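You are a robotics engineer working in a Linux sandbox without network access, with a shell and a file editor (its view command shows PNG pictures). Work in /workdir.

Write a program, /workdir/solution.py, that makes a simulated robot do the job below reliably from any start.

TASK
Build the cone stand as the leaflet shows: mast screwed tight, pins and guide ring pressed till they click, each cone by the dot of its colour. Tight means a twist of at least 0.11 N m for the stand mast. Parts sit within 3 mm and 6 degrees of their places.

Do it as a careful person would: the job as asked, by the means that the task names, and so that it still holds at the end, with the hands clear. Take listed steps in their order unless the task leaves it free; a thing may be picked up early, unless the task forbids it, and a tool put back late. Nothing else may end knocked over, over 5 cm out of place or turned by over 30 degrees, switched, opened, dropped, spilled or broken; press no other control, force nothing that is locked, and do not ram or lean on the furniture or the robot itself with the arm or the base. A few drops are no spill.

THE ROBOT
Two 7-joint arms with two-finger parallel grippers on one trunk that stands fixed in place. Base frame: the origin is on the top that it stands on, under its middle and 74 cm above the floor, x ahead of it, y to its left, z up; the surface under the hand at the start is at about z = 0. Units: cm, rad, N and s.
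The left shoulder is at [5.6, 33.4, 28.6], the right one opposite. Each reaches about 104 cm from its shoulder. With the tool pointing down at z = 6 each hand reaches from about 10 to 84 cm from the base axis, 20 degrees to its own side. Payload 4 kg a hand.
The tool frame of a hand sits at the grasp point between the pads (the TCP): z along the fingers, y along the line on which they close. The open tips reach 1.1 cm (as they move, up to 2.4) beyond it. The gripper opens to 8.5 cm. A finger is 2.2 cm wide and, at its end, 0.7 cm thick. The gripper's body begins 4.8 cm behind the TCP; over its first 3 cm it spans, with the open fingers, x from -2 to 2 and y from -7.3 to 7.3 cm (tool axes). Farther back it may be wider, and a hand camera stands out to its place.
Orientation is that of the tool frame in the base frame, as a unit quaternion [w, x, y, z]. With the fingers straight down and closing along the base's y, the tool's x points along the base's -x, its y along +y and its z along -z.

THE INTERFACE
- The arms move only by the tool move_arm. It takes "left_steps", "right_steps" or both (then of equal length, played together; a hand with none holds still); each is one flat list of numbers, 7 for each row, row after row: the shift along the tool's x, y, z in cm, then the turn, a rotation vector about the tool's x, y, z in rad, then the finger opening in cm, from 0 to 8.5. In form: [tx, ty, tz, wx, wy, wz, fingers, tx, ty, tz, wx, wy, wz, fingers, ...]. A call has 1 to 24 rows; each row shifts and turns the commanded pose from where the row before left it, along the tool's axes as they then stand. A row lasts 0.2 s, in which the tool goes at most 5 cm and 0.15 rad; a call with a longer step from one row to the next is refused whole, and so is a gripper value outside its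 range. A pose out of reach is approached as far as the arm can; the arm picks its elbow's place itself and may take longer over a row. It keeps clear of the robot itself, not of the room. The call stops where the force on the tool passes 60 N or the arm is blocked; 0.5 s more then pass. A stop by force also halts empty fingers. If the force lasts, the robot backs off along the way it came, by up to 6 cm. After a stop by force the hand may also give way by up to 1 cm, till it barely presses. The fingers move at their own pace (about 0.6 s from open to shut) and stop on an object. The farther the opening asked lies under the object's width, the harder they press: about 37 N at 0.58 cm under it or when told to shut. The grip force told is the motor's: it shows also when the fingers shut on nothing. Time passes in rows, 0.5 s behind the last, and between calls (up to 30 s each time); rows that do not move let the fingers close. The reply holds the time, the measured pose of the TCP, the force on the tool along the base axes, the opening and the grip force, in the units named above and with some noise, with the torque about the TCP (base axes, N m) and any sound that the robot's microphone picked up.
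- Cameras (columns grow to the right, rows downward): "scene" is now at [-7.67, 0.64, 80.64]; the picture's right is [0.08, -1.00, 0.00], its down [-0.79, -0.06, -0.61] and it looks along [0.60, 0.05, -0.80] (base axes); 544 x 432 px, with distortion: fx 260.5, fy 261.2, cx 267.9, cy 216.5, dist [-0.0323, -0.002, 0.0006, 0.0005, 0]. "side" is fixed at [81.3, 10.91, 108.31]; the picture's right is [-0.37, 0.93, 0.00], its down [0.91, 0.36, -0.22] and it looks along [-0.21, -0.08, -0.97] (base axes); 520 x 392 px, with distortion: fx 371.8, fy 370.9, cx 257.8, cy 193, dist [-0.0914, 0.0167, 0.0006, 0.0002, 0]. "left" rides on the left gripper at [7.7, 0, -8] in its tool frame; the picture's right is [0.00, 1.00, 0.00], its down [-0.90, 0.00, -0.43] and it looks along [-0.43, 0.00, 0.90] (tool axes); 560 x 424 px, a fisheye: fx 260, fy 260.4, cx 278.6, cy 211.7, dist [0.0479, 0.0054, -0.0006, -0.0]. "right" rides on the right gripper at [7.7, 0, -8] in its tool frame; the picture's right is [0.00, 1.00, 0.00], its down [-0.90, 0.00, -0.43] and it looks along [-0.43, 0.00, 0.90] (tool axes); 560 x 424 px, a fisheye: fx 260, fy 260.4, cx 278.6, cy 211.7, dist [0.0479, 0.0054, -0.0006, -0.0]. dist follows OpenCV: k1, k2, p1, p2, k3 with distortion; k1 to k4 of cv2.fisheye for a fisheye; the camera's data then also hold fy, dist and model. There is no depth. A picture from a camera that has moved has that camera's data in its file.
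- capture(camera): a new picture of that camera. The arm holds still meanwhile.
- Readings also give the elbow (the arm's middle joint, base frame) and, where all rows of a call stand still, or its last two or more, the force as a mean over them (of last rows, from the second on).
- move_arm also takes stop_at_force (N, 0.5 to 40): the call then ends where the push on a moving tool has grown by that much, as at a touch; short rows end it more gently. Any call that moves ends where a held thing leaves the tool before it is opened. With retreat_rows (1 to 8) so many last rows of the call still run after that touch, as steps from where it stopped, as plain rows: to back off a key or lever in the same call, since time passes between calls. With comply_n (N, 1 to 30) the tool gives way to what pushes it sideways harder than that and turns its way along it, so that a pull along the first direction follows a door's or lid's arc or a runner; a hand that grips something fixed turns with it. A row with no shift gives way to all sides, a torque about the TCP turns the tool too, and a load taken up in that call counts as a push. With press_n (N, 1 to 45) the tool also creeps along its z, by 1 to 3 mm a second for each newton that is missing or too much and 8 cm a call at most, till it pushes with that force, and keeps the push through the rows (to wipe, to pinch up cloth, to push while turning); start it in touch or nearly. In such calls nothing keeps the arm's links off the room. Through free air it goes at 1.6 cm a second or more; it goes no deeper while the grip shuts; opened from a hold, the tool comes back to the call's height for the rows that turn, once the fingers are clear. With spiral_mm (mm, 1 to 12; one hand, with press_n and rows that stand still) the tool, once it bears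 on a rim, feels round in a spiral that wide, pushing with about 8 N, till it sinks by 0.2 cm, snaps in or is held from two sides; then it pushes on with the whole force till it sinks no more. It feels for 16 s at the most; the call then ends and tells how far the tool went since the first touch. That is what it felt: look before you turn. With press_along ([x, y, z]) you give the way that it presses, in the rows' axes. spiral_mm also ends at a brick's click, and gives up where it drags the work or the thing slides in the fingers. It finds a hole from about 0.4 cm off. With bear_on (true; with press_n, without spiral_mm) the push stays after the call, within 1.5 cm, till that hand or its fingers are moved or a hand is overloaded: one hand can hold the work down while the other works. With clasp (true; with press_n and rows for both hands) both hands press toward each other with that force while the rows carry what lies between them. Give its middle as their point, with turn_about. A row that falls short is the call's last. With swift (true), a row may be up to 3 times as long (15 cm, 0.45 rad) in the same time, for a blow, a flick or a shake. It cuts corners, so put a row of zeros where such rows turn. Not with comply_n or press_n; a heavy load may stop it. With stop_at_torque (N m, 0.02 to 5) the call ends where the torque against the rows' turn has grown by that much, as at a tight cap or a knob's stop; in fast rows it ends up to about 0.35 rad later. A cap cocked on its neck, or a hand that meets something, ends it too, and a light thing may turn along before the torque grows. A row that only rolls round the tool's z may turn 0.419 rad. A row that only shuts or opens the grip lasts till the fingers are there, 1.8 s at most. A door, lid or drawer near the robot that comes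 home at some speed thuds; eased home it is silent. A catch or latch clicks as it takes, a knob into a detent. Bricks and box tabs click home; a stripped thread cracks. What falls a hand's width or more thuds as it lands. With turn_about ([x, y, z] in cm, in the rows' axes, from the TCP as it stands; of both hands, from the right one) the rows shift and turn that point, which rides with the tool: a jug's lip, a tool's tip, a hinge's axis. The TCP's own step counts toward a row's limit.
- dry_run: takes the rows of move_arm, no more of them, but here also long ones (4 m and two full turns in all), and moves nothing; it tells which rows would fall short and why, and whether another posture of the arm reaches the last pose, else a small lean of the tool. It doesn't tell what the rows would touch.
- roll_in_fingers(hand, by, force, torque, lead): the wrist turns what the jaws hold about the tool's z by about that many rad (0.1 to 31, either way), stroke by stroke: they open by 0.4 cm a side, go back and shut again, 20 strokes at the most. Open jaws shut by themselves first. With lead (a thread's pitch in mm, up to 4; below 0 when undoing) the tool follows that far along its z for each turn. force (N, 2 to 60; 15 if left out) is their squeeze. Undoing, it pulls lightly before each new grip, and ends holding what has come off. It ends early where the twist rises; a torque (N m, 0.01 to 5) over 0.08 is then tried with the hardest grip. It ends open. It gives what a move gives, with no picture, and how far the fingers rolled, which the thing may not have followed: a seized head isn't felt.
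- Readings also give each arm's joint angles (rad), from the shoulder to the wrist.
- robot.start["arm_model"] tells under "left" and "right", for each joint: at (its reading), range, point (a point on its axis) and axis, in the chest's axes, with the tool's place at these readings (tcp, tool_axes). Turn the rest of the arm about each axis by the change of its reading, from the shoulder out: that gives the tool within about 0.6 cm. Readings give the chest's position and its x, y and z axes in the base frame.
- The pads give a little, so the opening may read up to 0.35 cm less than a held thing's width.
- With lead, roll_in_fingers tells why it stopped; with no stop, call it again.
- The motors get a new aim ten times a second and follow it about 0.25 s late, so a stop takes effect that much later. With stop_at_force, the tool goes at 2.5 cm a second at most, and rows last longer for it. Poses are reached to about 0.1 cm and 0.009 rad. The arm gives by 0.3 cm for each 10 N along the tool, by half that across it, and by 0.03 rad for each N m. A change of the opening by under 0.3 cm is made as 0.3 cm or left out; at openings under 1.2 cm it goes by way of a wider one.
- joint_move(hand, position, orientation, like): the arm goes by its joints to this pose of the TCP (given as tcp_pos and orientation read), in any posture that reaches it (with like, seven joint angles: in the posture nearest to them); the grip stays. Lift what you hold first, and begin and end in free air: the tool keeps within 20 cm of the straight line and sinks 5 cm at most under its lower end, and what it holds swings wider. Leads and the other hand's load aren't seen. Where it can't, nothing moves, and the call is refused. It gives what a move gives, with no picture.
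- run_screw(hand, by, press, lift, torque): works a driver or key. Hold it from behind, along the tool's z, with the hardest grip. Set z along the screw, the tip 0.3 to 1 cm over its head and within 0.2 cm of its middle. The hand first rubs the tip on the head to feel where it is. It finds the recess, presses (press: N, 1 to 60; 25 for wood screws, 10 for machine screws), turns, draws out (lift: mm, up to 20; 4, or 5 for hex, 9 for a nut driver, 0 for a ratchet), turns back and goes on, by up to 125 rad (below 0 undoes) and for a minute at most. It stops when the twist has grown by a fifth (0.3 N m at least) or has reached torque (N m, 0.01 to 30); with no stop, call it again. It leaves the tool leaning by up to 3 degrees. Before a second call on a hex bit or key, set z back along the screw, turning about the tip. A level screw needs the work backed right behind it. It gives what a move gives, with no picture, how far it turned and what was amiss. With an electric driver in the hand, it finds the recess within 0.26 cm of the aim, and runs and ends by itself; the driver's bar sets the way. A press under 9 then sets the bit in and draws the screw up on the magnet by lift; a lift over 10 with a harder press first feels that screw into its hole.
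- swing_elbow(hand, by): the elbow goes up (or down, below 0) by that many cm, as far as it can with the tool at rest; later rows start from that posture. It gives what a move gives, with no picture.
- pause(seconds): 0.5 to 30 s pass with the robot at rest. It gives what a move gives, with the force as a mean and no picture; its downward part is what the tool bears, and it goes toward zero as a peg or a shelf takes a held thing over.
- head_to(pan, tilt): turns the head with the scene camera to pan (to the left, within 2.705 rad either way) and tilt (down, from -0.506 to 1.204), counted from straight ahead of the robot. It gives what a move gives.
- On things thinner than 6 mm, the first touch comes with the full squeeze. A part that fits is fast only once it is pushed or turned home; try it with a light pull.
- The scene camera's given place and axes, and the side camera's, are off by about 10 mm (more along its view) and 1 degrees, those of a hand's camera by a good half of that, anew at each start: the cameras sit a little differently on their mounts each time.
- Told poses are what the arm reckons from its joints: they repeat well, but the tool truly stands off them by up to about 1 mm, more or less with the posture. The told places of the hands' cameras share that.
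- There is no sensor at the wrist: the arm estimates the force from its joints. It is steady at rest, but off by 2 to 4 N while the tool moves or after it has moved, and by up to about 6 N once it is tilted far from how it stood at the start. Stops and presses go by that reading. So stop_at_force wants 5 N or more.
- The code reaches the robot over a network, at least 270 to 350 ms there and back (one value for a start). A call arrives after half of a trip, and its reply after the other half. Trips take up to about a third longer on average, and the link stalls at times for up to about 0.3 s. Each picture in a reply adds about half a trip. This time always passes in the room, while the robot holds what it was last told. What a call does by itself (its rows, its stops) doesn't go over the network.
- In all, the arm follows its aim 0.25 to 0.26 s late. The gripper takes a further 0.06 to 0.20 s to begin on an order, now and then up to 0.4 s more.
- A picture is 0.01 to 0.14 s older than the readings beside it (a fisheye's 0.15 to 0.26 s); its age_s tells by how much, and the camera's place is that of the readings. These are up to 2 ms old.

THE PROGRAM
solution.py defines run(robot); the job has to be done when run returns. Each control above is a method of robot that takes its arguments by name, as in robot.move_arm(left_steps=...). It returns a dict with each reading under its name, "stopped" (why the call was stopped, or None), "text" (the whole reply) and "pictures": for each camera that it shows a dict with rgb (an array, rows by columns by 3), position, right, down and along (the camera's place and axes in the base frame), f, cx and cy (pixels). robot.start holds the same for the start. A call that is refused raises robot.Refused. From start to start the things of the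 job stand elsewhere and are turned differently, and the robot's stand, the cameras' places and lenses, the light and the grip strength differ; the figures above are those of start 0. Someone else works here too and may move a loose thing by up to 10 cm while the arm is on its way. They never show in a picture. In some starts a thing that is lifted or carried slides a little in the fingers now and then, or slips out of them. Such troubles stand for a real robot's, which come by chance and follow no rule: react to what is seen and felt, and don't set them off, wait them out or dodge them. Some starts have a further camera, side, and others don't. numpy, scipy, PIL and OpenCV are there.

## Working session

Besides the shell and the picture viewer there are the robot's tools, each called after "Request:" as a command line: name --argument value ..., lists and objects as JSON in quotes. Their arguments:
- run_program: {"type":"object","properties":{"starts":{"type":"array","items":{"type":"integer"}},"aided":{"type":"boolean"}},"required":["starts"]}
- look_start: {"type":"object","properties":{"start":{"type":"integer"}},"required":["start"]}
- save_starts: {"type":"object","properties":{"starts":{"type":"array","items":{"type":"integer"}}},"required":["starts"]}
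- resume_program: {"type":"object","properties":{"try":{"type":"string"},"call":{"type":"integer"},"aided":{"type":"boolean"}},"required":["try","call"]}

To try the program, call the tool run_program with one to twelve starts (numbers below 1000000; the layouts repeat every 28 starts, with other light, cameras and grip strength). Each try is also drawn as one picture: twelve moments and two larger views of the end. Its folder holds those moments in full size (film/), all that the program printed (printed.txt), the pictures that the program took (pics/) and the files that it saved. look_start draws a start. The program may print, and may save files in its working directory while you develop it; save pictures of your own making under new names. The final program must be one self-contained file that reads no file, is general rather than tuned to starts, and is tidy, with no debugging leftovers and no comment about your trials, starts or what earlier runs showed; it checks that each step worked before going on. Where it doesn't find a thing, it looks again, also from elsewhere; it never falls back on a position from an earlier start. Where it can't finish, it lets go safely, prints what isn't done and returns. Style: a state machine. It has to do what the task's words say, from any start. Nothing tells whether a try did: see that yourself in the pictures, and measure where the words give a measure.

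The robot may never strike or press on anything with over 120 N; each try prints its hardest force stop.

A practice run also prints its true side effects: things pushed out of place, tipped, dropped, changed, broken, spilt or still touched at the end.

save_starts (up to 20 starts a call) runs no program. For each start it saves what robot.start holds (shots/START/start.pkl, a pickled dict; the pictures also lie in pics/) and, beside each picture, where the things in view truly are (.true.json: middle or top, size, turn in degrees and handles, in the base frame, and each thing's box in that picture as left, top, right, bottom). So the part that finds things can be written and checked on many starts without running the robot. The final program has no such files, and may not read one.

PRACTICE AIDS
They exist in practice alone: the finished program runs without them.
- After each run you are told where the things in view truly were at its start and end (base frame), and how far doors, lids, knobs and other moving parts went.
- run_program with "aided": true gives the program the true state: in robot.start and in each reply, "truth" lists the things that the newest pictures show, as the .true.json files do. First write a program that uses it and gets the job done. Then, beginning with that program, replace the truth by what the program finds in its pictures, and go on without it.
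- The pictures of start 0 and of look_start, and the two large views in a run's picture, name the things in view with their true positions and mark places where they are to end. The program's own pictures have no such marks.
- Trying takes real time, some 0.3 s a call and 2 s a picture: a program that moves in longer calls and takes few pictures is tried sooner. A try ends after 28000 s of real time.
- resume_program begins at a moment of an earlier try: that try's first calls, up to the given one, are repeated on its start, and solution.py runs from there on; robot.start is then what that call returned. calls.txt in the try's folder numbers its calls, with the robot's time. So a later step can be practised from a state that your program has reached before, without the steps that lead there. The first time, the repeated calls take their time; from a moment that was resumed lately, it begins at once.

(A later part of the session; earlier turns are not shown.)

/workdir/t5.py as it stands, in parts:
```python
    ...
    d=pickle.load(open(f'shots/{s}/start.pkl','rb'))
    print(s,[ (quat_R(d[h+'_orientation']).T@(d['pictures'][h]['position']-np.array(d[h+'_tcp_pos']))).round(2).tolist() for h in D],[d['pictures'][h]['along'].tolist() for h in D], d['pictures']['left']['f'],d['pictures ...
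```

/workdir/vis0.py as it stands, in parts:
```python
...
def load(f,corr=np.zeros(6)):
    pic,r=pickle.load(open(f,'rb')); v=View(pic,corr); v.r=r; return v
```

View /workdir/v.png

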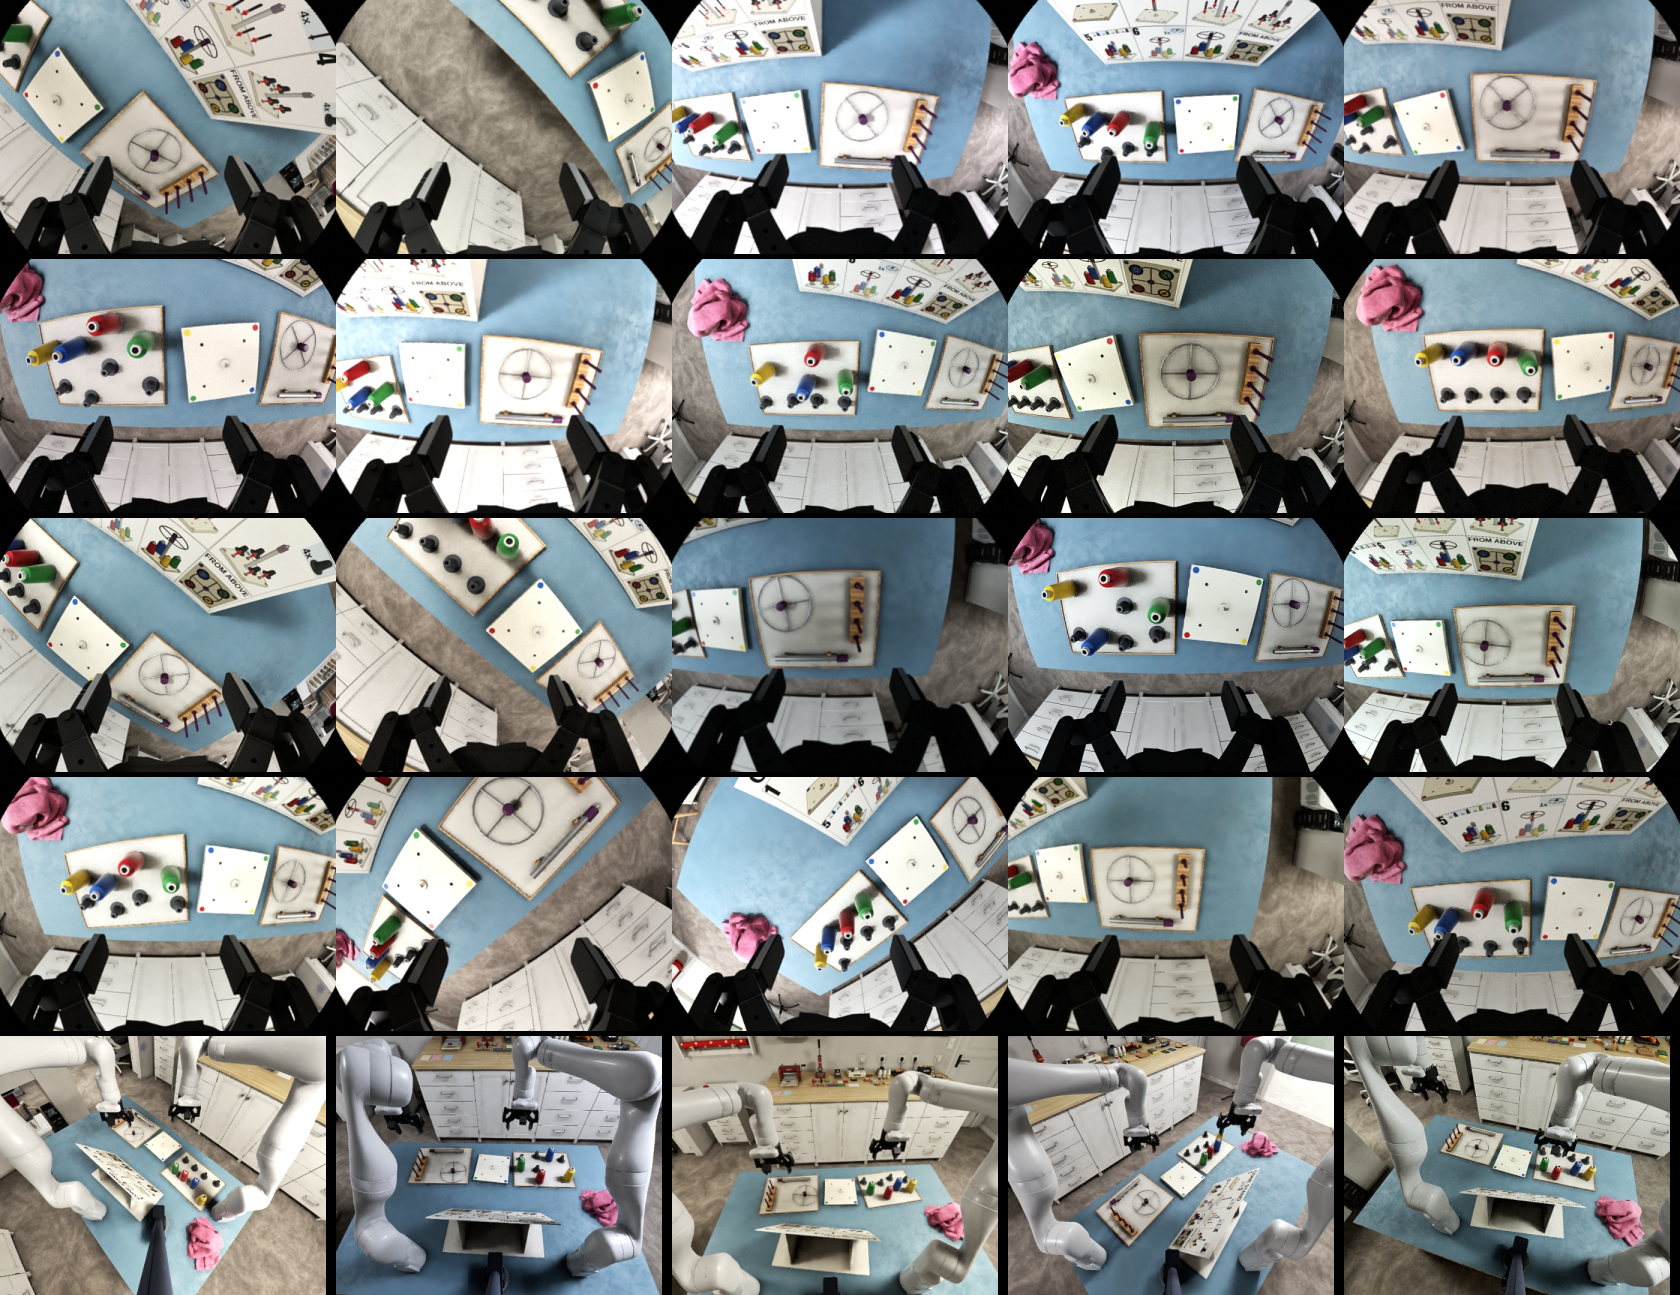

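```bash
mkdir -p /workdir/src; cd /workdir; cat > src/a_geometry.py <<'E'
"""Builds the cone stand in the leaflet's order: mast, pins, holders, cones, guide ring.

Lengths are in cm, angles in rad, forces in N. Every part is a solid of revolution whose
own frame has its origin in the middle of its lower end and z along its axis.
"""
import itertools

import cv2
import numpy as np
from scipy.ndimage import gaussian_filter1d
from scipy.optimize import least_squares
from scipy.spatial.transform import Rotation

# ---------------------------------------------------------------------------- geometry

X, Y, Z = np.eye(3)
DOWN = np.diag([-1.0, 1.0, -1.0])


def vec(*values):
    return np.array(values, float)


def norm(v):
    return np.linalg.norm(v, axis=-1)


def unit(v):
    return v / (norm(v)[..., None] + 1e-12)


def wrap(angle, period=2 * np.pi):
    return (angle + period / 2) % period - period / 2


def turn(rotvec):
    return Rotation.from_rotvec(rotvec).as_matrix()


def heading(angle):
    """Level unit vectors at these angles."""
    angle = np.asarray(angle, float)
    return np.stack([np.cos(angle), np.sin(angle), 0 * angle], -1)


def bearing(v):
    return np.arctan2(v[..., 1], v[..., 0])


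def swing(a, b):
    """Rotation vector of the shortest turn from direction a to direction b."""
    axis = np.cross(a, b)
    return unit(axis) * np.arctan2(norm(axis), np.sum(a * b, -1))[..., None]


def ramp(x, zero, one):
    return np.clip((x - zero) / (one - zero), 0, 1)


def angles(count):
    return np.arange(count) * 2 * np.pi / count


class Pose:
    def __init__(self, p=(0, 0, 0), R=np.eye(3)):
        self.p, self.R = np.array(p, float), R

    def __matmul__(self, other):
        return Pose(self.apply(other.p), self.R @ other.R)

    def inverse(self):
        return Pose(-self.R.T @ self.p, self.R.T)

    def apply(self, points):
        return points @ self.R.T + self.p

    def local(self, points):
        return (points - self.p) @ self.R

    def shifted(self, shift):
        return Pose(self.p + shift, self.R)

    def turned(self, rotvec, about):
        R = turn(rotvec)
        return Pose(about + R @ (self.p - about), R @ self.R)

    def at(self, height):
        """The point on the z axis at this height."""
        return self.p + height * self.axis

    @property
    def axis(self):
        return self.R[:, 2]

    @property
    def tilt(self):
        return np.arccos(np.clip(self.R[2, 2], -1, 1))

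    @property
    def yaw(self):
        return bearing(self.R[:, 0])


# ---------------------------------------------------------------------------- the kit

class Solid:
    """One evenly coloured piece of a part, given by its (height, radius) profile."""

    def __init__(self, look, *profile):
        self.look = look
        self.h, self.r = np.array(profile, float).T
        self.middle = (self.h[0] + self.h[-1]) / 2
        heights = np.linspace(self.h[0], self.h[-1], 9)[1:-1]
        ring = self.radius(heights)[:, None, None] * heading(angles(5))
        self.inside = (0.65 * ring + heights[:, None, None] * Z).reshape(-1, 3)
        self.around = (ring + 0.9 * unit(ring) + heights[:, None, None] * Z).reshape(-1, 3)

    def radius(self, h):
        return np.interp(h, self.h, self.r, left=-1.0, right=-1.0)

    def crossed(self, eye, points, beyond=False, skin=0.02):
        """Whether the sight lines to these points (and on beyond them) pass through it."""
        ray = unit(points - eye)
        flat = np.maximum(ray[:, 0] ** 2 + ray[:, 1] ** 2, 1e-9)
        nearest = -(ray[:, :2] @ eye[:2]) / flat
        miss = eye[:2] @ eye[:2] - flat * nearest ** 2
        half = np.sqrt(np.maximum(self.r.max() ** 2 - miss, 0) / flat)
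        rise = np.where(abs(ray[:, 2]) < 1e-6, 1e-6, ray[:, 2])
        ends = np.sort((self.h[[0, -1]] + [skin, -skin] - eye[2]) / rise[:, None], 1)
        first = np.maximum(np.maximum(nearest - half, ends[:, 0]), 0)
        last = np.minimum(nearest + half, ends[:, 1])
        if not beyond:
            last = np.minimum(last, norm(points - eye) - 0.1)
        steps = first[:, None] + (last - first)[:, None] * np.linspace(0, 1, 40)
        q = eye + steps[..., None] * ray[:, None]
        return (last > first) & (norm(q[..., :2]) < self.radius(q[..., 2]) - skin).any(1)

    def outline(self, eye, spacing):
        """Points of the silhouette seen from eye, with its tangents and outward directions."""
        rows = []
        for h, r in zip(self.h, self.r):
            out = heading(angles(int(np.clip(2 * np.pi * r / spacing, 12, 64))))
            rows.append((r * out + h * Z, np.cross(Z, out), out))
        for h0, h1, r0, r1 in zip(self.h, self.h[1:], self.r, self.r[1:]):
            slope = (r1 - r0) / (h1 - h0)
            cosine = (r0 + slope * (eye[2] - h0)) / (norm(eye[:2]) + 1e-9)
            if h1 - h0 > 0.25 and abs(cosine) < 1:
                h = np.linspace(h0, h1, int(np.clip((h1 - h0) / spacing, 1, 30)) + 2)[1:-1, None]
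                for side in (-1, 1):
                    out = heading(bearing(eye) + side * np.arccos(cosine)) + 0 * h
                    rows.append(((r0 + slope * (h - h0)) * out + h * Z, Z + slope * out, out))
        points, tangents, outward = (np.vstack(column) for column in zip(*rows))
        keep = ~self.crossed(eye, points, beyond=True, skin=0.015)
        return points[keep], tangents[keep], outward[keep]


class Kind:
    """A sort of part: its pieces (the first is the one searched for) and how it is held."""

    def __init__(self, name, solids, grip_height, grip_width, opening, lying):
        self.name, self.solids = name, solids
        self.grip_height = grip_height      # where the middle of the pads goes
        self.grip_width = grip_width
        self.opening = opening              # of the fingers on their way to it
        self.lying = lying                  # on its side: height of the origin, rise of the axis
        self.length = max(solid.h[-1] for solid in solids)

    def radius(self, h):
        return np.max([solid.radius(h) for solid in self.solids], 0)


def cone_kind(colour):
    thread = Solid(colour, (0.3, 2.4), (8.45, 1.82), (9.0, 1.1))
    core = Solid("core", (9.0, 1.0), (10.0, 0.97))
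    foot = Solid("core", (0.0, 2.42), (0.3, 2.42))
    return Kind(colour + " cone", [thread, core, foot], 8.3, 3.8, 6.2, (2.42, -0.07))


COLOURS = ("red", "yellow", "green", "blue")
MAST = Kind("mast", [Solid("purple", (16.9, 1.1), (19.9, 1.1)),
                     Solid("steel", (0.0, 0.8), (16.9, 0.8)),
                     Solid("core", (19.9, 0.4), (21.2, 0.4))], 18.5, 2.2, 4.4, (0.8, 0.018))
PIN = Kind("pin", [Solid("purple", (0.0, 0.22), (0.12, 0.33), (1.2, 0.33), (1.201, 0.8), (1.5, 0.8),
                         (1.501, 0.4), (8.5, 0.4), (8.8, 0.25))], 7.2, 0.8, 2.6, (0.87, -0.056))
HOLDER = Kind("holder", [Solid("dark", (0.0, 2.2), (0.3, 2.2), (0.301, 1.32), (4.05, 0.97),
                               (4.2, 0.85))], 3.7, 2.25, 4.4, (2.1, -0.32))
RING = Kind("guide ring", [Solid("purple", (0.0, 1.1), (2.5, 1.1), (2.7, 0.92))],
            2.55, 2.2, 4.4, None)
CONES = {colour: cone_kind(colour) for colour in COLOURS}
RING_RADIUS, WIRE_RADIUS = 7.05, 0.2

BASE_HALF, BASE_TOP = 9.0, 1.8
CORNERS = vec([1, 1, 0], [-1, 1, 0], [-1, -1, 0], [1, -1, 0])
HOLES, HOLE_RADIUS = 5.0 * CORNERS + BASE_TOP * Z, 0.38
DOTS, DOT_RADIUS = 7.9 * CORNERS + BASE_TOP * Z, 0.74
STUD = Solid("steel", (BASE_TOP, 1.2), (2.3, 1.2), (2.301, 0.4), (3.4, 0.4))
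TRAY_FLOOR, RACK_TOP, CRADLE_AXIS = 0.45, 2.0, 2.1


class Part:
    def __init__(self, kind, pose):
        self.kind, self.pose = kind, pose
        self.slot = None                    # set once it is built in

    @property
    def centre(self):
        return self.pose.at(self.kind.length / 2)


# ---------------------------------------------------------------------------- the gripper

CAMERA_MOUNT = Pose((7.687, 0.0, -7.995), np.array([[0.0, -0.9026, -0.4305],
                                                    [1.0, 0.0, 0.0],
                                                    [0.0, -0.4305, 0.9026]]))
PAD_LENGTH = 3.75


def tip_reach(opening):
    """How far the fingertips stand beyond the TCP."""
    return 1.05 + 5.5 * (np.sqrt(1 - ((opening / 2 - 0.49) / 5.7) ** 2) - 0.751)


def gripper_hulls(opening):
    """Convex pieces of the gripper that its own camera sees, as corners in the tool frame."""
    y, tip = opening / 2, tip_reach(opening)
    sections = [(1.2, [(y - 0.05, tip + 0.1), (y + 0.8, tip + 0.1), (y + 1.55, tip - 0.6),
                       (y + 1.55, tip - 4.2), (y - 0.05, tip - 4.2)]),
                (1.45, [(y + 0.6, tip - 3.5), (y + 3.0, tip - 3.7), (7.2, -6.0), (6.4, -8.8),
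                        (y + 1.0, tip - 5.0)]),
                (2.05, [(y + 0.05, tip - 4.0), (y + 1.6, tip - 4.0), (2.2, -7.5), (0.5, -7.0)]),
                (2.05, [(0.0, -4.6), (2.2, -4.5), (4.4, -8.0), (0.0, -8.0)])]
    return [vec(*[(x, side * a, b) for a, b in section for x in (-half, half)])
            for half, section in sections for side in (-1, 1)]
E
cat > src/b_vision.py <<'E'


# ---------------------------------------------------------------------------- pictures

class View:
    """A picture with its camera. A hand camera's view also knows the tool's pose."""

    def __init__(self, picture, hand=None, tool=None, opening=None):
        self.rgb = picture["rgb"].astype(np.float32)
        self.focal = vec(picture["f"], picture.get("fy", picture["f"]))
        self.centre = vec(picture["cx"], picture["cy"])
        self.dist = np.r_[picture.get("dist", []), np.zeros(5)]
        self.fisheye = picture.get("model") == "fisheye"
        self.camera = told_camera(picture)
        self.hand, self.tool, self.opening = hand, tool, opening
        self.looks = {}
        self.usable = np.ones(self.rgb.shape[:2], np.uint8)
        if hand is not None:
            self.remount(hand.mount)

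    def remount(self, mount):
        """Places the camera by this pose on the tool and masks the gripper out."""
        self.camera = self.tool @ mount
        self.usable[:] = 0
        cv2.circle(self.usable, tuple(int(c) for c in self.centre), int(1.1 * self.focal[0]), 1, -1)
        for corners in gripper_hulls(self.opening):
            hull = cv2.convexHull(self.project(self.tool.apply(corners)).astype(np.int32))
            cv2.fillConvexPoly(self.usable, hull, 0)
        self.usable = cv2.erode(self.usable, np.ones((3, 3), np.uint8))

    def project(self, points, camera=None):
        q = (camera or self.camera).local(points)
        k, r = self.dist, norm(q[..., :2]) + 1e-12
        if self.fisheye:
            t = np.arctan2(r, q[..., 2])
            s = t * t
            m = q[..., :2] * (t * (1 + s * (k[0] + s * (k[1] + s * (k[2] + s * k[3])))) / r)[..., None]
        else:
            depth = np.maximum(q[..., 2], r / 1.8)
            x, y = q[..., 0] / depth, q[..., 1] / depth
            s = x * x + y * y
            gain = 1 + s * (k[0] + s * (k[1] + s * k[4]))
            m = np.stack([x * gain + 2 * k[2] * x * y + k[3] * (s + 2 * x * x),
                          y * gain + k[2] * (s + 2 * y * y) + 2 * k[3] * x * y], -1)
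        return m * self.focal + self.centre

    def rays(self, pixels):
        m, k = (pixels - self.centre) / self.focal, self.dist
        t = d = norm(m)
        for _ in range(8):
            t = d / (1 + t * t * (k[0] + t * t * k[1]))
        t = t if self.fisheye else np.arctan(t)
        return np.c_[unit(m) * np.sin(t)[:, None], np.cos(t)] @ self.camera.R.T

    def pixel_size(self, point):
        return norm(point - self.camera.p) / self.focal[0]

    @staticmethod
    def read(image, pixels, method=cv2.INTER_LINEAR):
        """The image's values at any array of pixel positions; zero outside it."""
        flat = pixels.reshape(-1, 2).astype(np.float32)
        padded = np.vstack([flat, np.zeros((1024 - len(flat) % 1024, 2), np.float32)])
        values = cv2.remap(image, padded.reshape(-1, 1024, 2), None, method)
        return values.reshape(-1, *image.shape[2:])[:len(flat)].reshape(
            pixels.shape[:-1] + image.shape[2:])

    def shows(self, pixels):
        return self.read(self.usable, pixels, cv2.INTER_NEAREST) > 0

    def look(self, name):
        """For each pixel, from 0 to 1, how much it looks like this material."""
        if not self.looks:
            self.looks = material_maps(self.rgb)
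        return self.looks[name]


def told_camera(picture):
    u, _, v = np.linalg.svd(np.array([picture["right"], picture["down"], picture["along"]]).T)
    return Pose(picture["position"], u @ v)


def material_maps(rgb):
    smooth = cv2.GaussianBlur(rgb, (0, 0), 0.7)
    log = np.log(smooth + 8)
    red, blue = log[..., 0] - log[..., 1], log[..., 2] - log[..., 1]
    value = smooth.max(-1) / np.percentile(smooth.max(-1), 90)
    chroma = np.maximum(np.maximum(red, blue), 0) - np.minimum(np.minimum(red, blue), 0)
    maps = {
        "purple": ramp(np.minimum(red, blue), 0.07, 0.22) * ramp(blue - 0.45 * red, -0.05, 0.03)
        * ramp(red - blue, -0.22, -0.08),
        "red": ramp(red, 0.2, 0.5) * ramp(0.22 * red - blue, -0.04, 0.04)
        * ramp(0.7 * red + blue, -0.05, 0.1),
        "yellow": ramp(-blue, 0.3, 0.55) * ramp(-0.4 * blue - red, -0.03, 0.08) * ramp(red, -0.2, -0.05),
        "green": ramp(-np.maximum(red, blue), 0.1, 0.28),
        "blue": ramp(blue, 0.18, 0.33) * ramp(-red, -0.08, 0.05) * ramp(blue + 0.6 * red, -0.05, 0.06),
        "dark": ramp(value, 0.72, 0.45) * ramp(chroma * np.sqrt(np.minimum(value, 0.3) / 0.3), 0.3, 0.18),
        "steel": ramp(chroma, 0.32, 0.18),
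        "table": ramp(blue - red, 0.1, 0.2) * ramp(-red, 0.04, 0.1) * ramp(blue, -0.12, -0.04),
        "white": ramp(value, 0.5, 0.75) * ramp(chroma, 0.3, 0.18),
    }
    return {name: image.astype(np.float32) for name, image in maps.items()}


def hidden(eye, points, parts, skip=None):
    """Whether any of these parts stands between the eye and the points."""
    covered = np.zeros(len(points), bool)
    if not len(points):
        return covered
    rays = unit(points - eye)
    for part in parts:
        if norm(np.cross(rays, part.centre - eye)).min() < part.kind.length / 2 + 2.5:
            for solid in part.kind.solids:
                if solid is not skip:
                    covered |= solid.crossed(part.pose.local(eye), part.pose.local(points),
                                             skin=0.02 if skip else -0.08)
    return covered


def peak(scores, offsets):
    """Place and height of each row's maximum, between the samples."""
    i = np.arange(len(scores))
    k = scores[:, 1:-1].argmax(1) + 1
    a, b, c = scores[i, k - 1], scores[i, k], scores[i, k + 1]
    shift = np.clip((a - c) / np.minimum(2 * (a - 2 * b + c), -1e-9), -1, 1)
    return offsets[k] + shift * (offsets[1] - offsets[0]), b


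# ---------------------------------------------------------------------------- finding the base

def find_base(view):
    """The likeliest pose of the base in one picture (up to quarter turns) and its score."""
    cell = 0.25
    xs, ys = np.arange(0, 100, cell), np.arange(-65, 65, cell)
    grid = np.stack(np.broadcast_arrays(xs[:, None], ys, BASE_TOP), -1)
    pixels = view.project(grid)
    shown = view.shows(pixels)
    plate = view.read(view.rgb.min(-1), pixels)
    closed = cv2.morphologyEx(plate, cv2.MORPH_CLOSE, np.ones((9, 9), np.uint8))
    spots = ramp(1 - plate / (closed + 1), 0.08, 0.35) * shown
    spots = cv2.GaussianBlur(cv2.dilate(spots, np.ones((3, 3), np.uint8)), (0, 0), 1.2)
    plain = view.read(view.look("white"), pixels) * shown - spots
    between = np.vstack([r * heading(angles(4)) for r in (3.5, 5.5, 7.5)] + [3.0 * CORNERS])

    def total(image, offsets):
        return sum(np.roll(image, tuple(-np.rint(o[:2] / cell).astype(int)), (0, 1))
                   for o in offsets) / len(offsets)

    best = (-1.0, None)
    for yaw in np.arange(0, np.pi / 2, 0.045):
        R = turn(yaw * Z)
        score = total(spots, np.vstack([HOLES, DOTS]) @ R.T) * np.maximum(total(plain, between @ R.T), 0)
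        i, j = np.unravel_index(score.argmax(), score.shape)
        if score[i, j] > best[0]:
            best = (score[i, j], Pose((xs[i], ys[j], 0), R))
    return best[1], best[0]


def base_marks(view, base, parts, slack):
    """The holes and dots that the view shows: their places on the base, and their pixels."""
    out = heading(angles(32))
    design = np.c_[out[:, :2], np.ones(32)]
    marks, pixels = [], []
    for mark, radius in [(m, HOLE_RADIUS) for m in HOLES] + [(m, DOT_RADIUS) for m in DOTS]:
        centre = base.apply(mark)
        rim = centre + (radius + 0.15) * out
        free = view.shows(view.project(rim)) & ~hidden(view.camera.p, rim, parts)
        if free.mean() < 0.7:
            continue
        tolerance = max(0.03, 0.4 * view.pixel_size(centre))
        for window in (slack, 0.3, 0.22):
            radii = np.linspace(max(radius - window, 0.02), radius + window, 41)
            values = view.read(view.rgb, view.project(centre + out[:, None] * radii[:, None])).min(-1)
            sigma = 0.6 * view.pixel_size(centre) / (radii[1] - radii[0])
            edge, _ = peak(gaussian_filter1d(values, sigma, order=1, mode="nearest"), radii)
            weight = free.astype(float)
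            for _ in range(6):
                circle = np.linalg.lstsq(design * weight[:, None], edge * weight, rcond=None)[0]
                error = edge - design @ circle
                weight = free / np.sqrt(1 + (error / tolerance) ** 4)
            centre = centre + vec(circle[0], circle[1], 0)
        contrast = np.median(values[free, -1] - values[free, 0])
        if (np.mean(free & (abs(error) < 1.5 * tolerance)) > 0.62 and contrast > 12
                and abs(circle[2] - radius) < 0.06 + tolerance):
            marks.append(mark)
            pixels.append(view.project(centre))
    return np.array(marks).reshape(-1, 3), np.array(pixels).reshape(-1, 2)


def level_pose(x):
    return Pose((x[0], x[1], 0), turn(x[2] * Z))


def fit_base(view, base, parts, slack=0.5):
    """Refines the base's pose from one view; returns it and the number of marks that agree."""
    agree = 0
    for window in (slack, 0.3):
        marks, pixels = base_marks(view, base, parts, window)
        if len(marks) < 2:
            return base, 0
        fit = least_squares(lambda x: (view.project(level_pose(x).apply(marks)) - pixels).ravel(),
                            [*base.p[:2], base.yaw], loss="soft_l1", f_scale=0.3)
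        base, agree = level_pose(fit.x), int(np.sum(norm(fit.fun.reshape(-1, 2)) < 1.2))
    return base, agree


def fit_mount(views, sightings, base):
    """Solves for the camera's place on the tool and the base's pose; also gives each view's error."""
    def mount(x):
        return CAMERA_MOUNT @ Pose(x[3:6], turn(x[6:9]))

    def errors(x):
        return [view.project(level_pose(x).apply(marks), view.tool @ mount(x)) - pixels
                for view, (marks, pixels) in zip(views, sightings)]

    def residuals(x):
        return np.r_[np.vstack(errors(x)).ravel(), 0.3 * x[3:6] / 0.4, 0.3 * x[6:9] / 0.015]

    x = least_squares(residuals, np.r_[base.p[:2], base.yaw, np.zeros(6)],
                      loss="soft_l1", f_scale=0.4, x_scale=[1, 1, 0.1, 1, 1, 1, 0.05, 0.05, 0.05]).x
    return mount(x), level_pose(x), [np.median(norm(e)) for e in errors(x)]


def dot_colours(views, base):
    """The colour of the dot at each corner, as the best one-to-one match over the views."""
    hues = dict(zip(COLOURS, heading(np.radians([0, 55, 125, 220]))))
    tints = np.zeros((4, 3))
    for view in views:
        pixels = view.project(base.apply(DOTS[:, None] + 0.3 * CORNERS))
        colour = view.read(view.rgb, pixels).mean(1) * view.shows(pixels).all(1)[:, None]
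        tints += colour @ heading(angles(3))
    return max(itertools.permutations(COLOURS),
               key=lambda order: sum(unit(tint) @ hues[c] for tint, c in zip(tints, order)))


# ---------------------------------------------------------------------------- finding parts

def image_normals(view, points, tangents):
    pixels = view.project(points)
    along = unit(view.project(points + 0.02 * tangents) - pixels)
    return pixels, np.stack([along[:, 1], -along[:, 0]], -1)


def edge_strength(view, pixels, normals, offsets):
    """Relative colour gradient along each normal, and the pixels that it was read at."""
    line = pixels[:, None] + normals[:, None] * offsets[..., None]
    colours = view.read(view.rgb, line)
    slope = norm(gaussian_filter1d(colours, 1.3, axis=1, order=1, mode="nearest"))
    return slope, line


def solid_edges(view, part, solid, others, window):
    """Silhouette points of a piece with the offset (px) and weight of the nearest fitting edge."""
    eye, pose = view.camera.p, part.pose
    points, tangents, outward = solid.outline(pose.local(eye), 3 * view.pixel_size(pose.at(solid.middle)))
    points, tangents, outward = pose.apply(points), tangents @ pose.R.T, outward @ pose.R.T
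    pixels, normals = image_normals(view, points, tangents)
    normals *= np.sign(np.sum((view.project(points + 0.02 * outward) - pixels) * normals, -1))[:, None]
    keep = view.shows(pixels) & view.shows(pixels + 2.5 * normals) & view.shows(pixels - 2.5 * normals)
    keep[keep] = ~(hidden(eye, points[keep], others) | hidden(eye, points[keep], [part], solid))
    points, pixels, normals = points[keep], pixels[keep], normals[keep]
    offsets = np.arange(-window - 3, window + 3.1, 0.5)
    slope, line = edge_strength(view, pixels, normals, offsets)
    match = view.read(view.look(solid.look), line)
    inner, outer = np.roll(match, 4, 1), np.roll(match, -4, 1)
    fitting = inner if solid.look == "steel" else inner * ramp(inner - outer, -0.35, 0.4)
    if solid.look == "dark":
        grey = view.read(view.rgb, line).max(-1)
        fitting = inner * ramp(np.roll(grey, -4, 1) / (np.roll(grey, 4, 1) + 5), 1.0, 1.3)
    prior = np.exp(-0.5 * (offsets / (0.7 * window)) ** 2) * (abs(offsets) <= window)
    scores = slope / (slope + 25) * fitting * prior * view.shows(line)
    rough, strength = peak(scores, offsets)
    exact, _ = peak(slope * (abs(offsets - rough[:, None]) < 1.3), offsets)
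    return points, normals, exact, ramp(strength, 0.04, 0.16)


def wire_edges(view, part, others, window):
    """The same for the middle lines of the guide ring's hoop and spokes."""
    hoop, spokes = heading(angles(48)), np.repeat(heading(angles(4)), 8, 0)
    points = np.vstack([RING_RADIUS * hoop, spokes * np.tile(np.linspace(2, 6.3, 8), 4)[:, None]])
    points = part.pose.apply(points + WIRE_RADIUS * Z)
    pixels, normals = image_normals(view, points, np.vstack([np.cross(Z, hoop), spokes]) @ part.pose.R.T)
    keep = view.shows(pixels + 4 * normals) & view.shows(pixels - 4 * normals)
    keep[keep] = ~hidden(view.camera.p, points[keep], others + [part])
    points, pixels, normals = points[keep], pixels[keep], normals[keep]
    offsets = np.arange(-window - 2, window + 2.1, 0.5)
    half = (WIRE_RADIUS / view.pixel_size(points))[:, None]
    sides = [edge_strength(view, pixels, normals, offsets + side * half)[0] for side in (-1, 1)]
    slope = np.sqrt(sides[0] * sides[1])
    place, strength = peak(slope / (slope + 25) * np.exp(-0.5 * (offsets / window) ** 2), offsets)
    return points, normals, place, 0.5 * ramp(strength, 0.04, 0.16)


def part_edges(view, part, others, window):
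    """Measured edges of a part, piece by piece; the last entry tells true edges from lines."""
    found = [(*solid_edges(view, part, solid, others, window), 1.0)
             for solid in part.kind.solids if solid.look != "core"]
    if part.kind is RING:
        found.append((*wire_edges(view, part, others, window), 0.0))
    return found


def fit_part(views, kind, pose, others, spread, frame=np.eye(3), windows=(7, 4, 2.5, 2)):
    """Moves a part's outline onto the edges in the views.

    spread gives the expected shift along and turn about the axes of frame. Returns the
    part and the share of its visible outline that lies on an edge.
    """
    part, start = Part(kind, pose), pose
    pivot = pose.at(kind.grip_height)
    stiffness = np.diag(0.5 / np.r_[spread, 0.25]) ** 2
    x = np.zeros(7)
    for window in windows:
        rows, offsets, weights = [], [], []
        for view in views:
            for points, normals, offset, weight, swell in part_edges(view, part, others, window):
                pixels, arm = view.project(points), points - pivot - frame @ x[:3]
                moves = [axis + 0 * arm for axis in frame.T] + [np.cross(axis, arm) for axis in frame.T]
                rates = [np.sum((view.project(points + 1e-3 * m) - pixels) * normals, -1) * 1e3 for m in moves]
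                rows.append(np.c_[np.array(rates).T, np.full(len(points), swell)])
                offsets.append(offset - swell * x[6])
                weights.append(weight)
        rows, offsets, weights = np.vstack(rows), np.concatenate(offsets), np.concatenate(weights)
        if len(offsets) < 8:
            return part, 0.0
        step = np.zeros(7)
        for scale in np.geomspace(window, max(0.5, window / 5), 6):
            w = 0.3 * weights / (1 + ((offsets - rows @ step) / scale) ** 2) ** 2
            step = np.linalg.solve(rows.T @ (w[:, None] * rows) + stiffness,
                                   rows.T @ (w * offsets) - stiffness @ x)
        x += step
        part = Part(kind, start.turned(frame @ x[3:6], pivot).shifted(frame @ x[:3]))
    return part, float(np.mean((weights > 0.2) & (abs(offsets - rows @ step) < 1.1)))


def filling(view, part, others):
    """How much of a part's main piece is in sight, and how much of that has its colour."""
    solid = part.kind.solids[0]
    points = part.pose.apply(solid.inside)
    pixels = view.project(points)
    seen = view.shows(pixels) & ~hidden(view.camera.p, points, others)
    share = seen.mean()
    seen &= ~hidden(view.camera.p, points, [part], solid)
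    return share, float(view.read(view.look(solid.look), pixels)[seen].mean()) if seen.any() else 0.0
E
cat > build.sh <<'E'
cd /workdir; cat src/[a-z]_*.py > sol.py
E
bash build.sh; cat > tu.py <<'E'
import pickle,glob,json,sys,time
from sol import *
class H:  # stand-in for a hand
    def __init__(s): s.mount=CAMERA_MOUNT
def qR(q): return Rotation.from_quat([q[1],q[2],q[3],q[0]]).as_matrix()
OFF={'left':vec(0.019,-0.013,0.022),'right':vec(-0.074,-0.1,-0.096)}
def mk(pic,hand,opening,off):
    t=told_camera(pic).shifted(-off)@CAMERA_MOUNT.inverse()
    return View(pic,hand,t,opening)
def old(f,h,hand,op=None):
    pic,r=pickle.load(open(f,'rb')); return mk(pic,hand,r.get(h+'_opening',8.5) if op is None else op,OFF[h])
def start(s):
    d=pickle.load(open(f'shots/{s}/start.pkl','rb')); V={}
    for c,p in d['pictures'].items():
        if c in('left','right'): V[c]=View(p,H(),Pose(d[c+'_tcp_pos'],qR(d[c+'_orientation'])),8.5)
        else: V[c]=View(p)
    th={}
    for f in glob.glob(f'shots/{s}/pics/*.true.json'):
        for t in json.load(open(f))['things']: th[(t['name'],tuple(t['centre']))]=t
    return d,V,list(th.values())
def draw(v,parts,others=(),sc=2,mask=True,box=None):
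    im=np.clip(v.rgb*(1 if not mask else (0.75+0.25*v.usable[...,None]))+(0 if not mask else (1-v.usable[...,None])*np.array([0,40,0])),0,255).astype(np.uint8)
    im=cv2.resize(im,None,fx=sc,fy=sc,interpolation=cv2.INTER_CUBIC)
    allp=[]
    for p in parts:
        for pts,n,o,w,sw in part_edges(v,p,[q for q in list(parts)+list(others) if q is not p],2):
            u=v.project(pts); allp.append(u)
            for a,oo,ww in zip(u,o,w):
                cv2.circle(im,tuple(((a+0.5)*sc*8-4).astype(int)),6,(0,255,0) if ww>0.2 and abs(oo)<1.1 else (255,0,0),-1,shift=3)
    if box and allp and len(np.vstack(allp)):
        c=(np.vstack(allp).min(0)+np.vstack(allp).max(0))/2*sc
        im=cv2.getRectSubPix(im,(box,box),tuple(map(float,c)))
    return im
def save(ims,cols,f='v.png'):
    Hh=max(i.shape[0] for i in ims);W=max(i.shape[1] for i in ims)
    ims=[cv2.copyMakeBorder(i,0,Hh-i.shape[0],0,W-i.shape[1],0) for i in ims]
    while len(ims)%cols: ims.append(np.zeros_like(ims[0]))
    cv2.imwrite(f,np.vstack([np.hstack(ims[i:i+cols]) for i in range(0,len(ims),cols)])[:,:,::-1])
def hands0():
    out={}
    for h in ('left','right'):
        hd=H(); vs=[old(f'runs/004_start0/cal_{h}_{i}.pkl',h,hd) for i in range(9)]
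        b,sc=find_base(vs[0]); b,n=fit_base(vs[0],b,[])
        m,b,e=fit_mount(vs,[base_marks(v,b,[],0.6) for v in vs],b); hd.mount=m; out[h]=hd
    return out
E
cat > t7.py <<'E'
from tu import *
for h in ('left','right'):
    hd=H(); vs=[old(f'runs/004_start0/cal_{h}_{i}.pkl',h,hd) for i in range(9)]
    t=time.time(); b,sc=find_base(vs[0]); t=time.time()-t; b,n=fit_base(vs[0],b,[])
    S=[base_marks(v,b,[],0.6) for v in vs]; print(sc,n,t,[len(s[0]) for s in S])
    for idx in (range(9),[0,2,3],[0,3],[0,2,4],[1,6,4],[0,5,6,8]):
        m,bb,e=fit_mount([vs[i] for i in idx],[S[i] for i in idx],b)
        d=CAMERA_MOUNT.inverse()@m
        print(h,list(idx),bb.p.round(3),np.degrees(bb.yaw).round(2),d.p.round(3),np.degrees(Rotation.from_matrix(d.R).as_rotvec()).round(2),np.round(e,2).max())
    print(dot_colours(vs,bb))
for s in range(28):
    d,V,th=start(s); T=[t for t in th if 'base' in t['name']][0]; o=''
    for c,v in V.items():
        b,sc=find_base(v); n=0
        if c in('left','right'): b,n=fit_base(v,b,[],0.6)
        o+=f" | {c[:2]} {sc:.2f} n{n} e{norm(b.p[:2]-T['centre'][:2]):.1f} {np.degrees(wrap(b.yaw-np.radians(T['yaw']),np.pi/2)):.0f}"
    print(s,o)
E
python3 t7.py
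```

```text
0.95155174 8 0.21018218994140625 [8, 8, 7, 8, 8, 8, 8, 8, 8]
left [0, 1, 2, 3, 4, 5, 6, 7, 8] [60.09   3.204  0.   ] 70.39 [-0.118  0.005 -0.086] [-0.06  0.14 -0.38] 0.44
left [0, 2, 3] [60.081  3.191  0.   ] 70.5 [-0.138  0.008 -0.091] [-0.02  0.17 -0.48] 0.17
left [0, 3] [60.08   3.196  0.   ] 69.98 [-0.072  0.005 -0.092] [-0.03 -0.08 -0.01] 0.18
left [0, 2, 4] [60.094  3.205  0.   ] 69.84 [-0.054  0.025 -0.085] [-0.01 -0.13  0.11] 0.18
left [1, 6, 4] [60.1    3.205  0.   ] 70.18 [-0.1   -0.013 -0.084] [-0.1   0.06 -0.19] 0.19
left [0, 5, 6, 8] [60.098  3.208  0.   ] 70.54 [-0.134  0.004 -0.073] [-0.05  0.23 -0.51] 0.23
('yellow', 'green', 'blue', 'red')
0.931264 6 0.16434097290039062 [8, 8, 8, 8, 6, 8, 8, 8, 8]
right [0, 1, 2, 3, 4, 5, 6, 7, 8] [60.079  3.187  0.   ] 70.54 [-0.155 -0.066  0.06 ] [ 0.14 -0.08 -0.78] 0.63
right [0, 2, 3] [60.073  3.184  0.   ] 70.26 [-0.118 -0.093  0.066] [ 0.1  -0.23 -0.54] 0.14
right [0, 3] [60.076  3.187  0.   ] 69.83 [-0.07  -0.091  0.072] [ 0.11 -0.42 -0.15] 0.17
right [0, 2, 4] [60.081  3.19   0.   ] 70.8 [-0.15  -0.057  0.07 ] [ 0.18 -0.04 -1.03] 0.16
right [1, 6, 4] [60.087  3.19   0.   ] 70.71 [-0.189 -0.075  0.058] [ 0.11  0.06 -0.9 ] 0.15
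right [0, 5, 6, 8] [60.079  3.206  0.   ] 70.24 [-0.102 -0.097  0.066] [ 0.07 -0.28 -0.54] 0.39
('yellow', 'green', 'blue', 'red')
0  | sc 0.57 n0 e4.1 2 | ri 0.63 n6 e0.5 -0 | le 0.67 n6 e0.3 -0 | si 0.94 n0 e0.6 -0
1  | sc 0.79 n0 e0.5 -1 | ri 0.94 n8 e1.2 -1 | le 0.79 n8 e0.1 -1 | si 0.94 n0 e0.4 1
2  | sc 0.94 n0 e2.1 1 | ri 0.84 n6 e0.2 0 | le 0.83 n7 e1.2 0 | si 0.95 n0 e0.9 1
3  | sc 0.84 n0 e3.4 -1 | ri 0.82 n7 e0.7 0 | le 0.84 n1 e1.5 1 | si 0.95 n0 e1.1 -1
4  | sc 0.80 n0 e1.4 1 | ri 0.95 n7 e1.0 -1 | le 0.87 n4 e0.5 -1 | si 0.96 n0 e0.5 -1
5  | sc 0.88 n0 e1.9 0 | ri 0.96 n2 e0.2 0 | le 0.94 n8 e0.8 -0 | si 0.97 n0 e1.0 0
6  | sc 0.96 n0 e1.2 -1 | ri 0.94 n2 e0.4 -1 | le 0.87 n0 e1.2 1 | si 0.97 n0 e1.1 -1
7  | sc 0.87 n0 e1.6 -0 | ri 0.92 n4 e1.0 1 | le 0.87 n2 e0.6 -0 | si 0.97 n0 e1.0 -0
8  | sc 0.95 n0 e0.6 1 | ri 0.96 n4 e1.1 -0 | le 0.97 n8 e0.4 0 | si 0.94 n0 e1.1 1
9  | sc 0.78 n0 e0.4 1 | ri 0.93 n7 e0.8 0 | le 0.87 n7 e0.6 0 | si 0.92 n0 e0.4 1
10  | sc 0.83 n0 e2.4 2 | ri 0.95 n5 e0.3 -0 | le 0.95 n8 e0.7 0 | si 0.95 n0 e0.7 -1
11  | sc 0.81 n0 e1.8 1 | ri 0.90 n8 e0.9 0 | le 0.89 n7 e0.9 1 | si 0.96 n0 e2.0 1
12  | sc 0.84 n0 e2.2 -0 | ri 0.96 n8 e0.1 0 | le 0.96 n8 e0.1 0 | si 0.93 n0 e0.8 -0
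13  | sc 0.91 n0 e0.3 0 | ri 0.97 n8 e0.8 -0 | le 0.78 n7 e0.8 -1 | si 0.96 n0 e0.9 0
14  | sc 0.93 n0 e4.4 -1 | ri 0.90 n6 e0.5 -1 | le 0.88 n8 e0.7 -1 | si 0.94 n0 e0.5 -1
15  | sc 0.92 n0 e0.4 1 | ri 0.93 n1 e0.5 1 | le 0.97 n8 e0.9 0 | si 0.75 n0 e34.2 -14
16  | sc 0.88 n0 e3.1 0 | ri 0.62 n6 e0.9 -0 | le 0.62 n6 e0.8 0 | si 0.97 n0 e1.4 0
17  | sc 0.79 n0 e5.5 -0 | ri 0.89 n0 e0.8 1 | le 0.81 n7 e0.5 1 | si 0.96 n0 e1.4 -0
18  | sc 0.93 n0 e1.9 -1 | ri 0.94 n1 e1.1 -1 | le 0.93 n7 e0.7 0 | si 0.88 n0 e1.5 -1
19  | sc 0.93 n0 e1.2 1 | ri 0.67 n2 e0.4 1 | le 0.87 n8 e0.9 0 | si 0.95 n0 e0.8 1
20  | sc 0.87 n0 e0.3 2 | ri 0.59 n2 e30.7 38 | le 0.79 n3 e0.7 -1 | si 0.96 n0 e2.1 -1
21  | sc 0.92 n0 e1.4 -0 | ri 0.96 n8 e0.8 -1 | le 0.83 n7 e1.0 -0 | si 0.95 n0 e1.3 -0
22  | sc 0.95 n0 e2.1 -0 | ri 0.95 n8 e0.9 0 | le 0.93 n7 e0.1 0 | si 0.94 n0 e0.6 -0
23  | sc 0.91 n0 e1.4 -0 | ri 0.95 n8 e0.2 0 | le 0.80 n0 e0.5 1 | si 0.94 n0 e0.2 -0
24  | sc 0.82 n0 e0.6 0 | ri 0.93 n8 e0.5 -1 | le 0.76 n8 e0.4 -1 | si 0.94 n0 e1.4 0
25  | sc 0.96 n0 e0.5 -0 | ri 0.84 n8 e0.2 0 | le 0.93 n8 e0.8 -0 | si 0.94 n0 e1.8 2
26  | sc 0.72 n0 e0.5 -0 | ri 0.76 n5 e0.2 -0 | le 0.67 n6 e0.3 -1 | si 0.97 n0 e1.2 -0
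27  | sc 0.90 n0 e1.1 0 | ri 0.95 n8 e1.2 0 | le 0.94 n8 e0.4 0 | si 0.96 n0 e1.2 0
```

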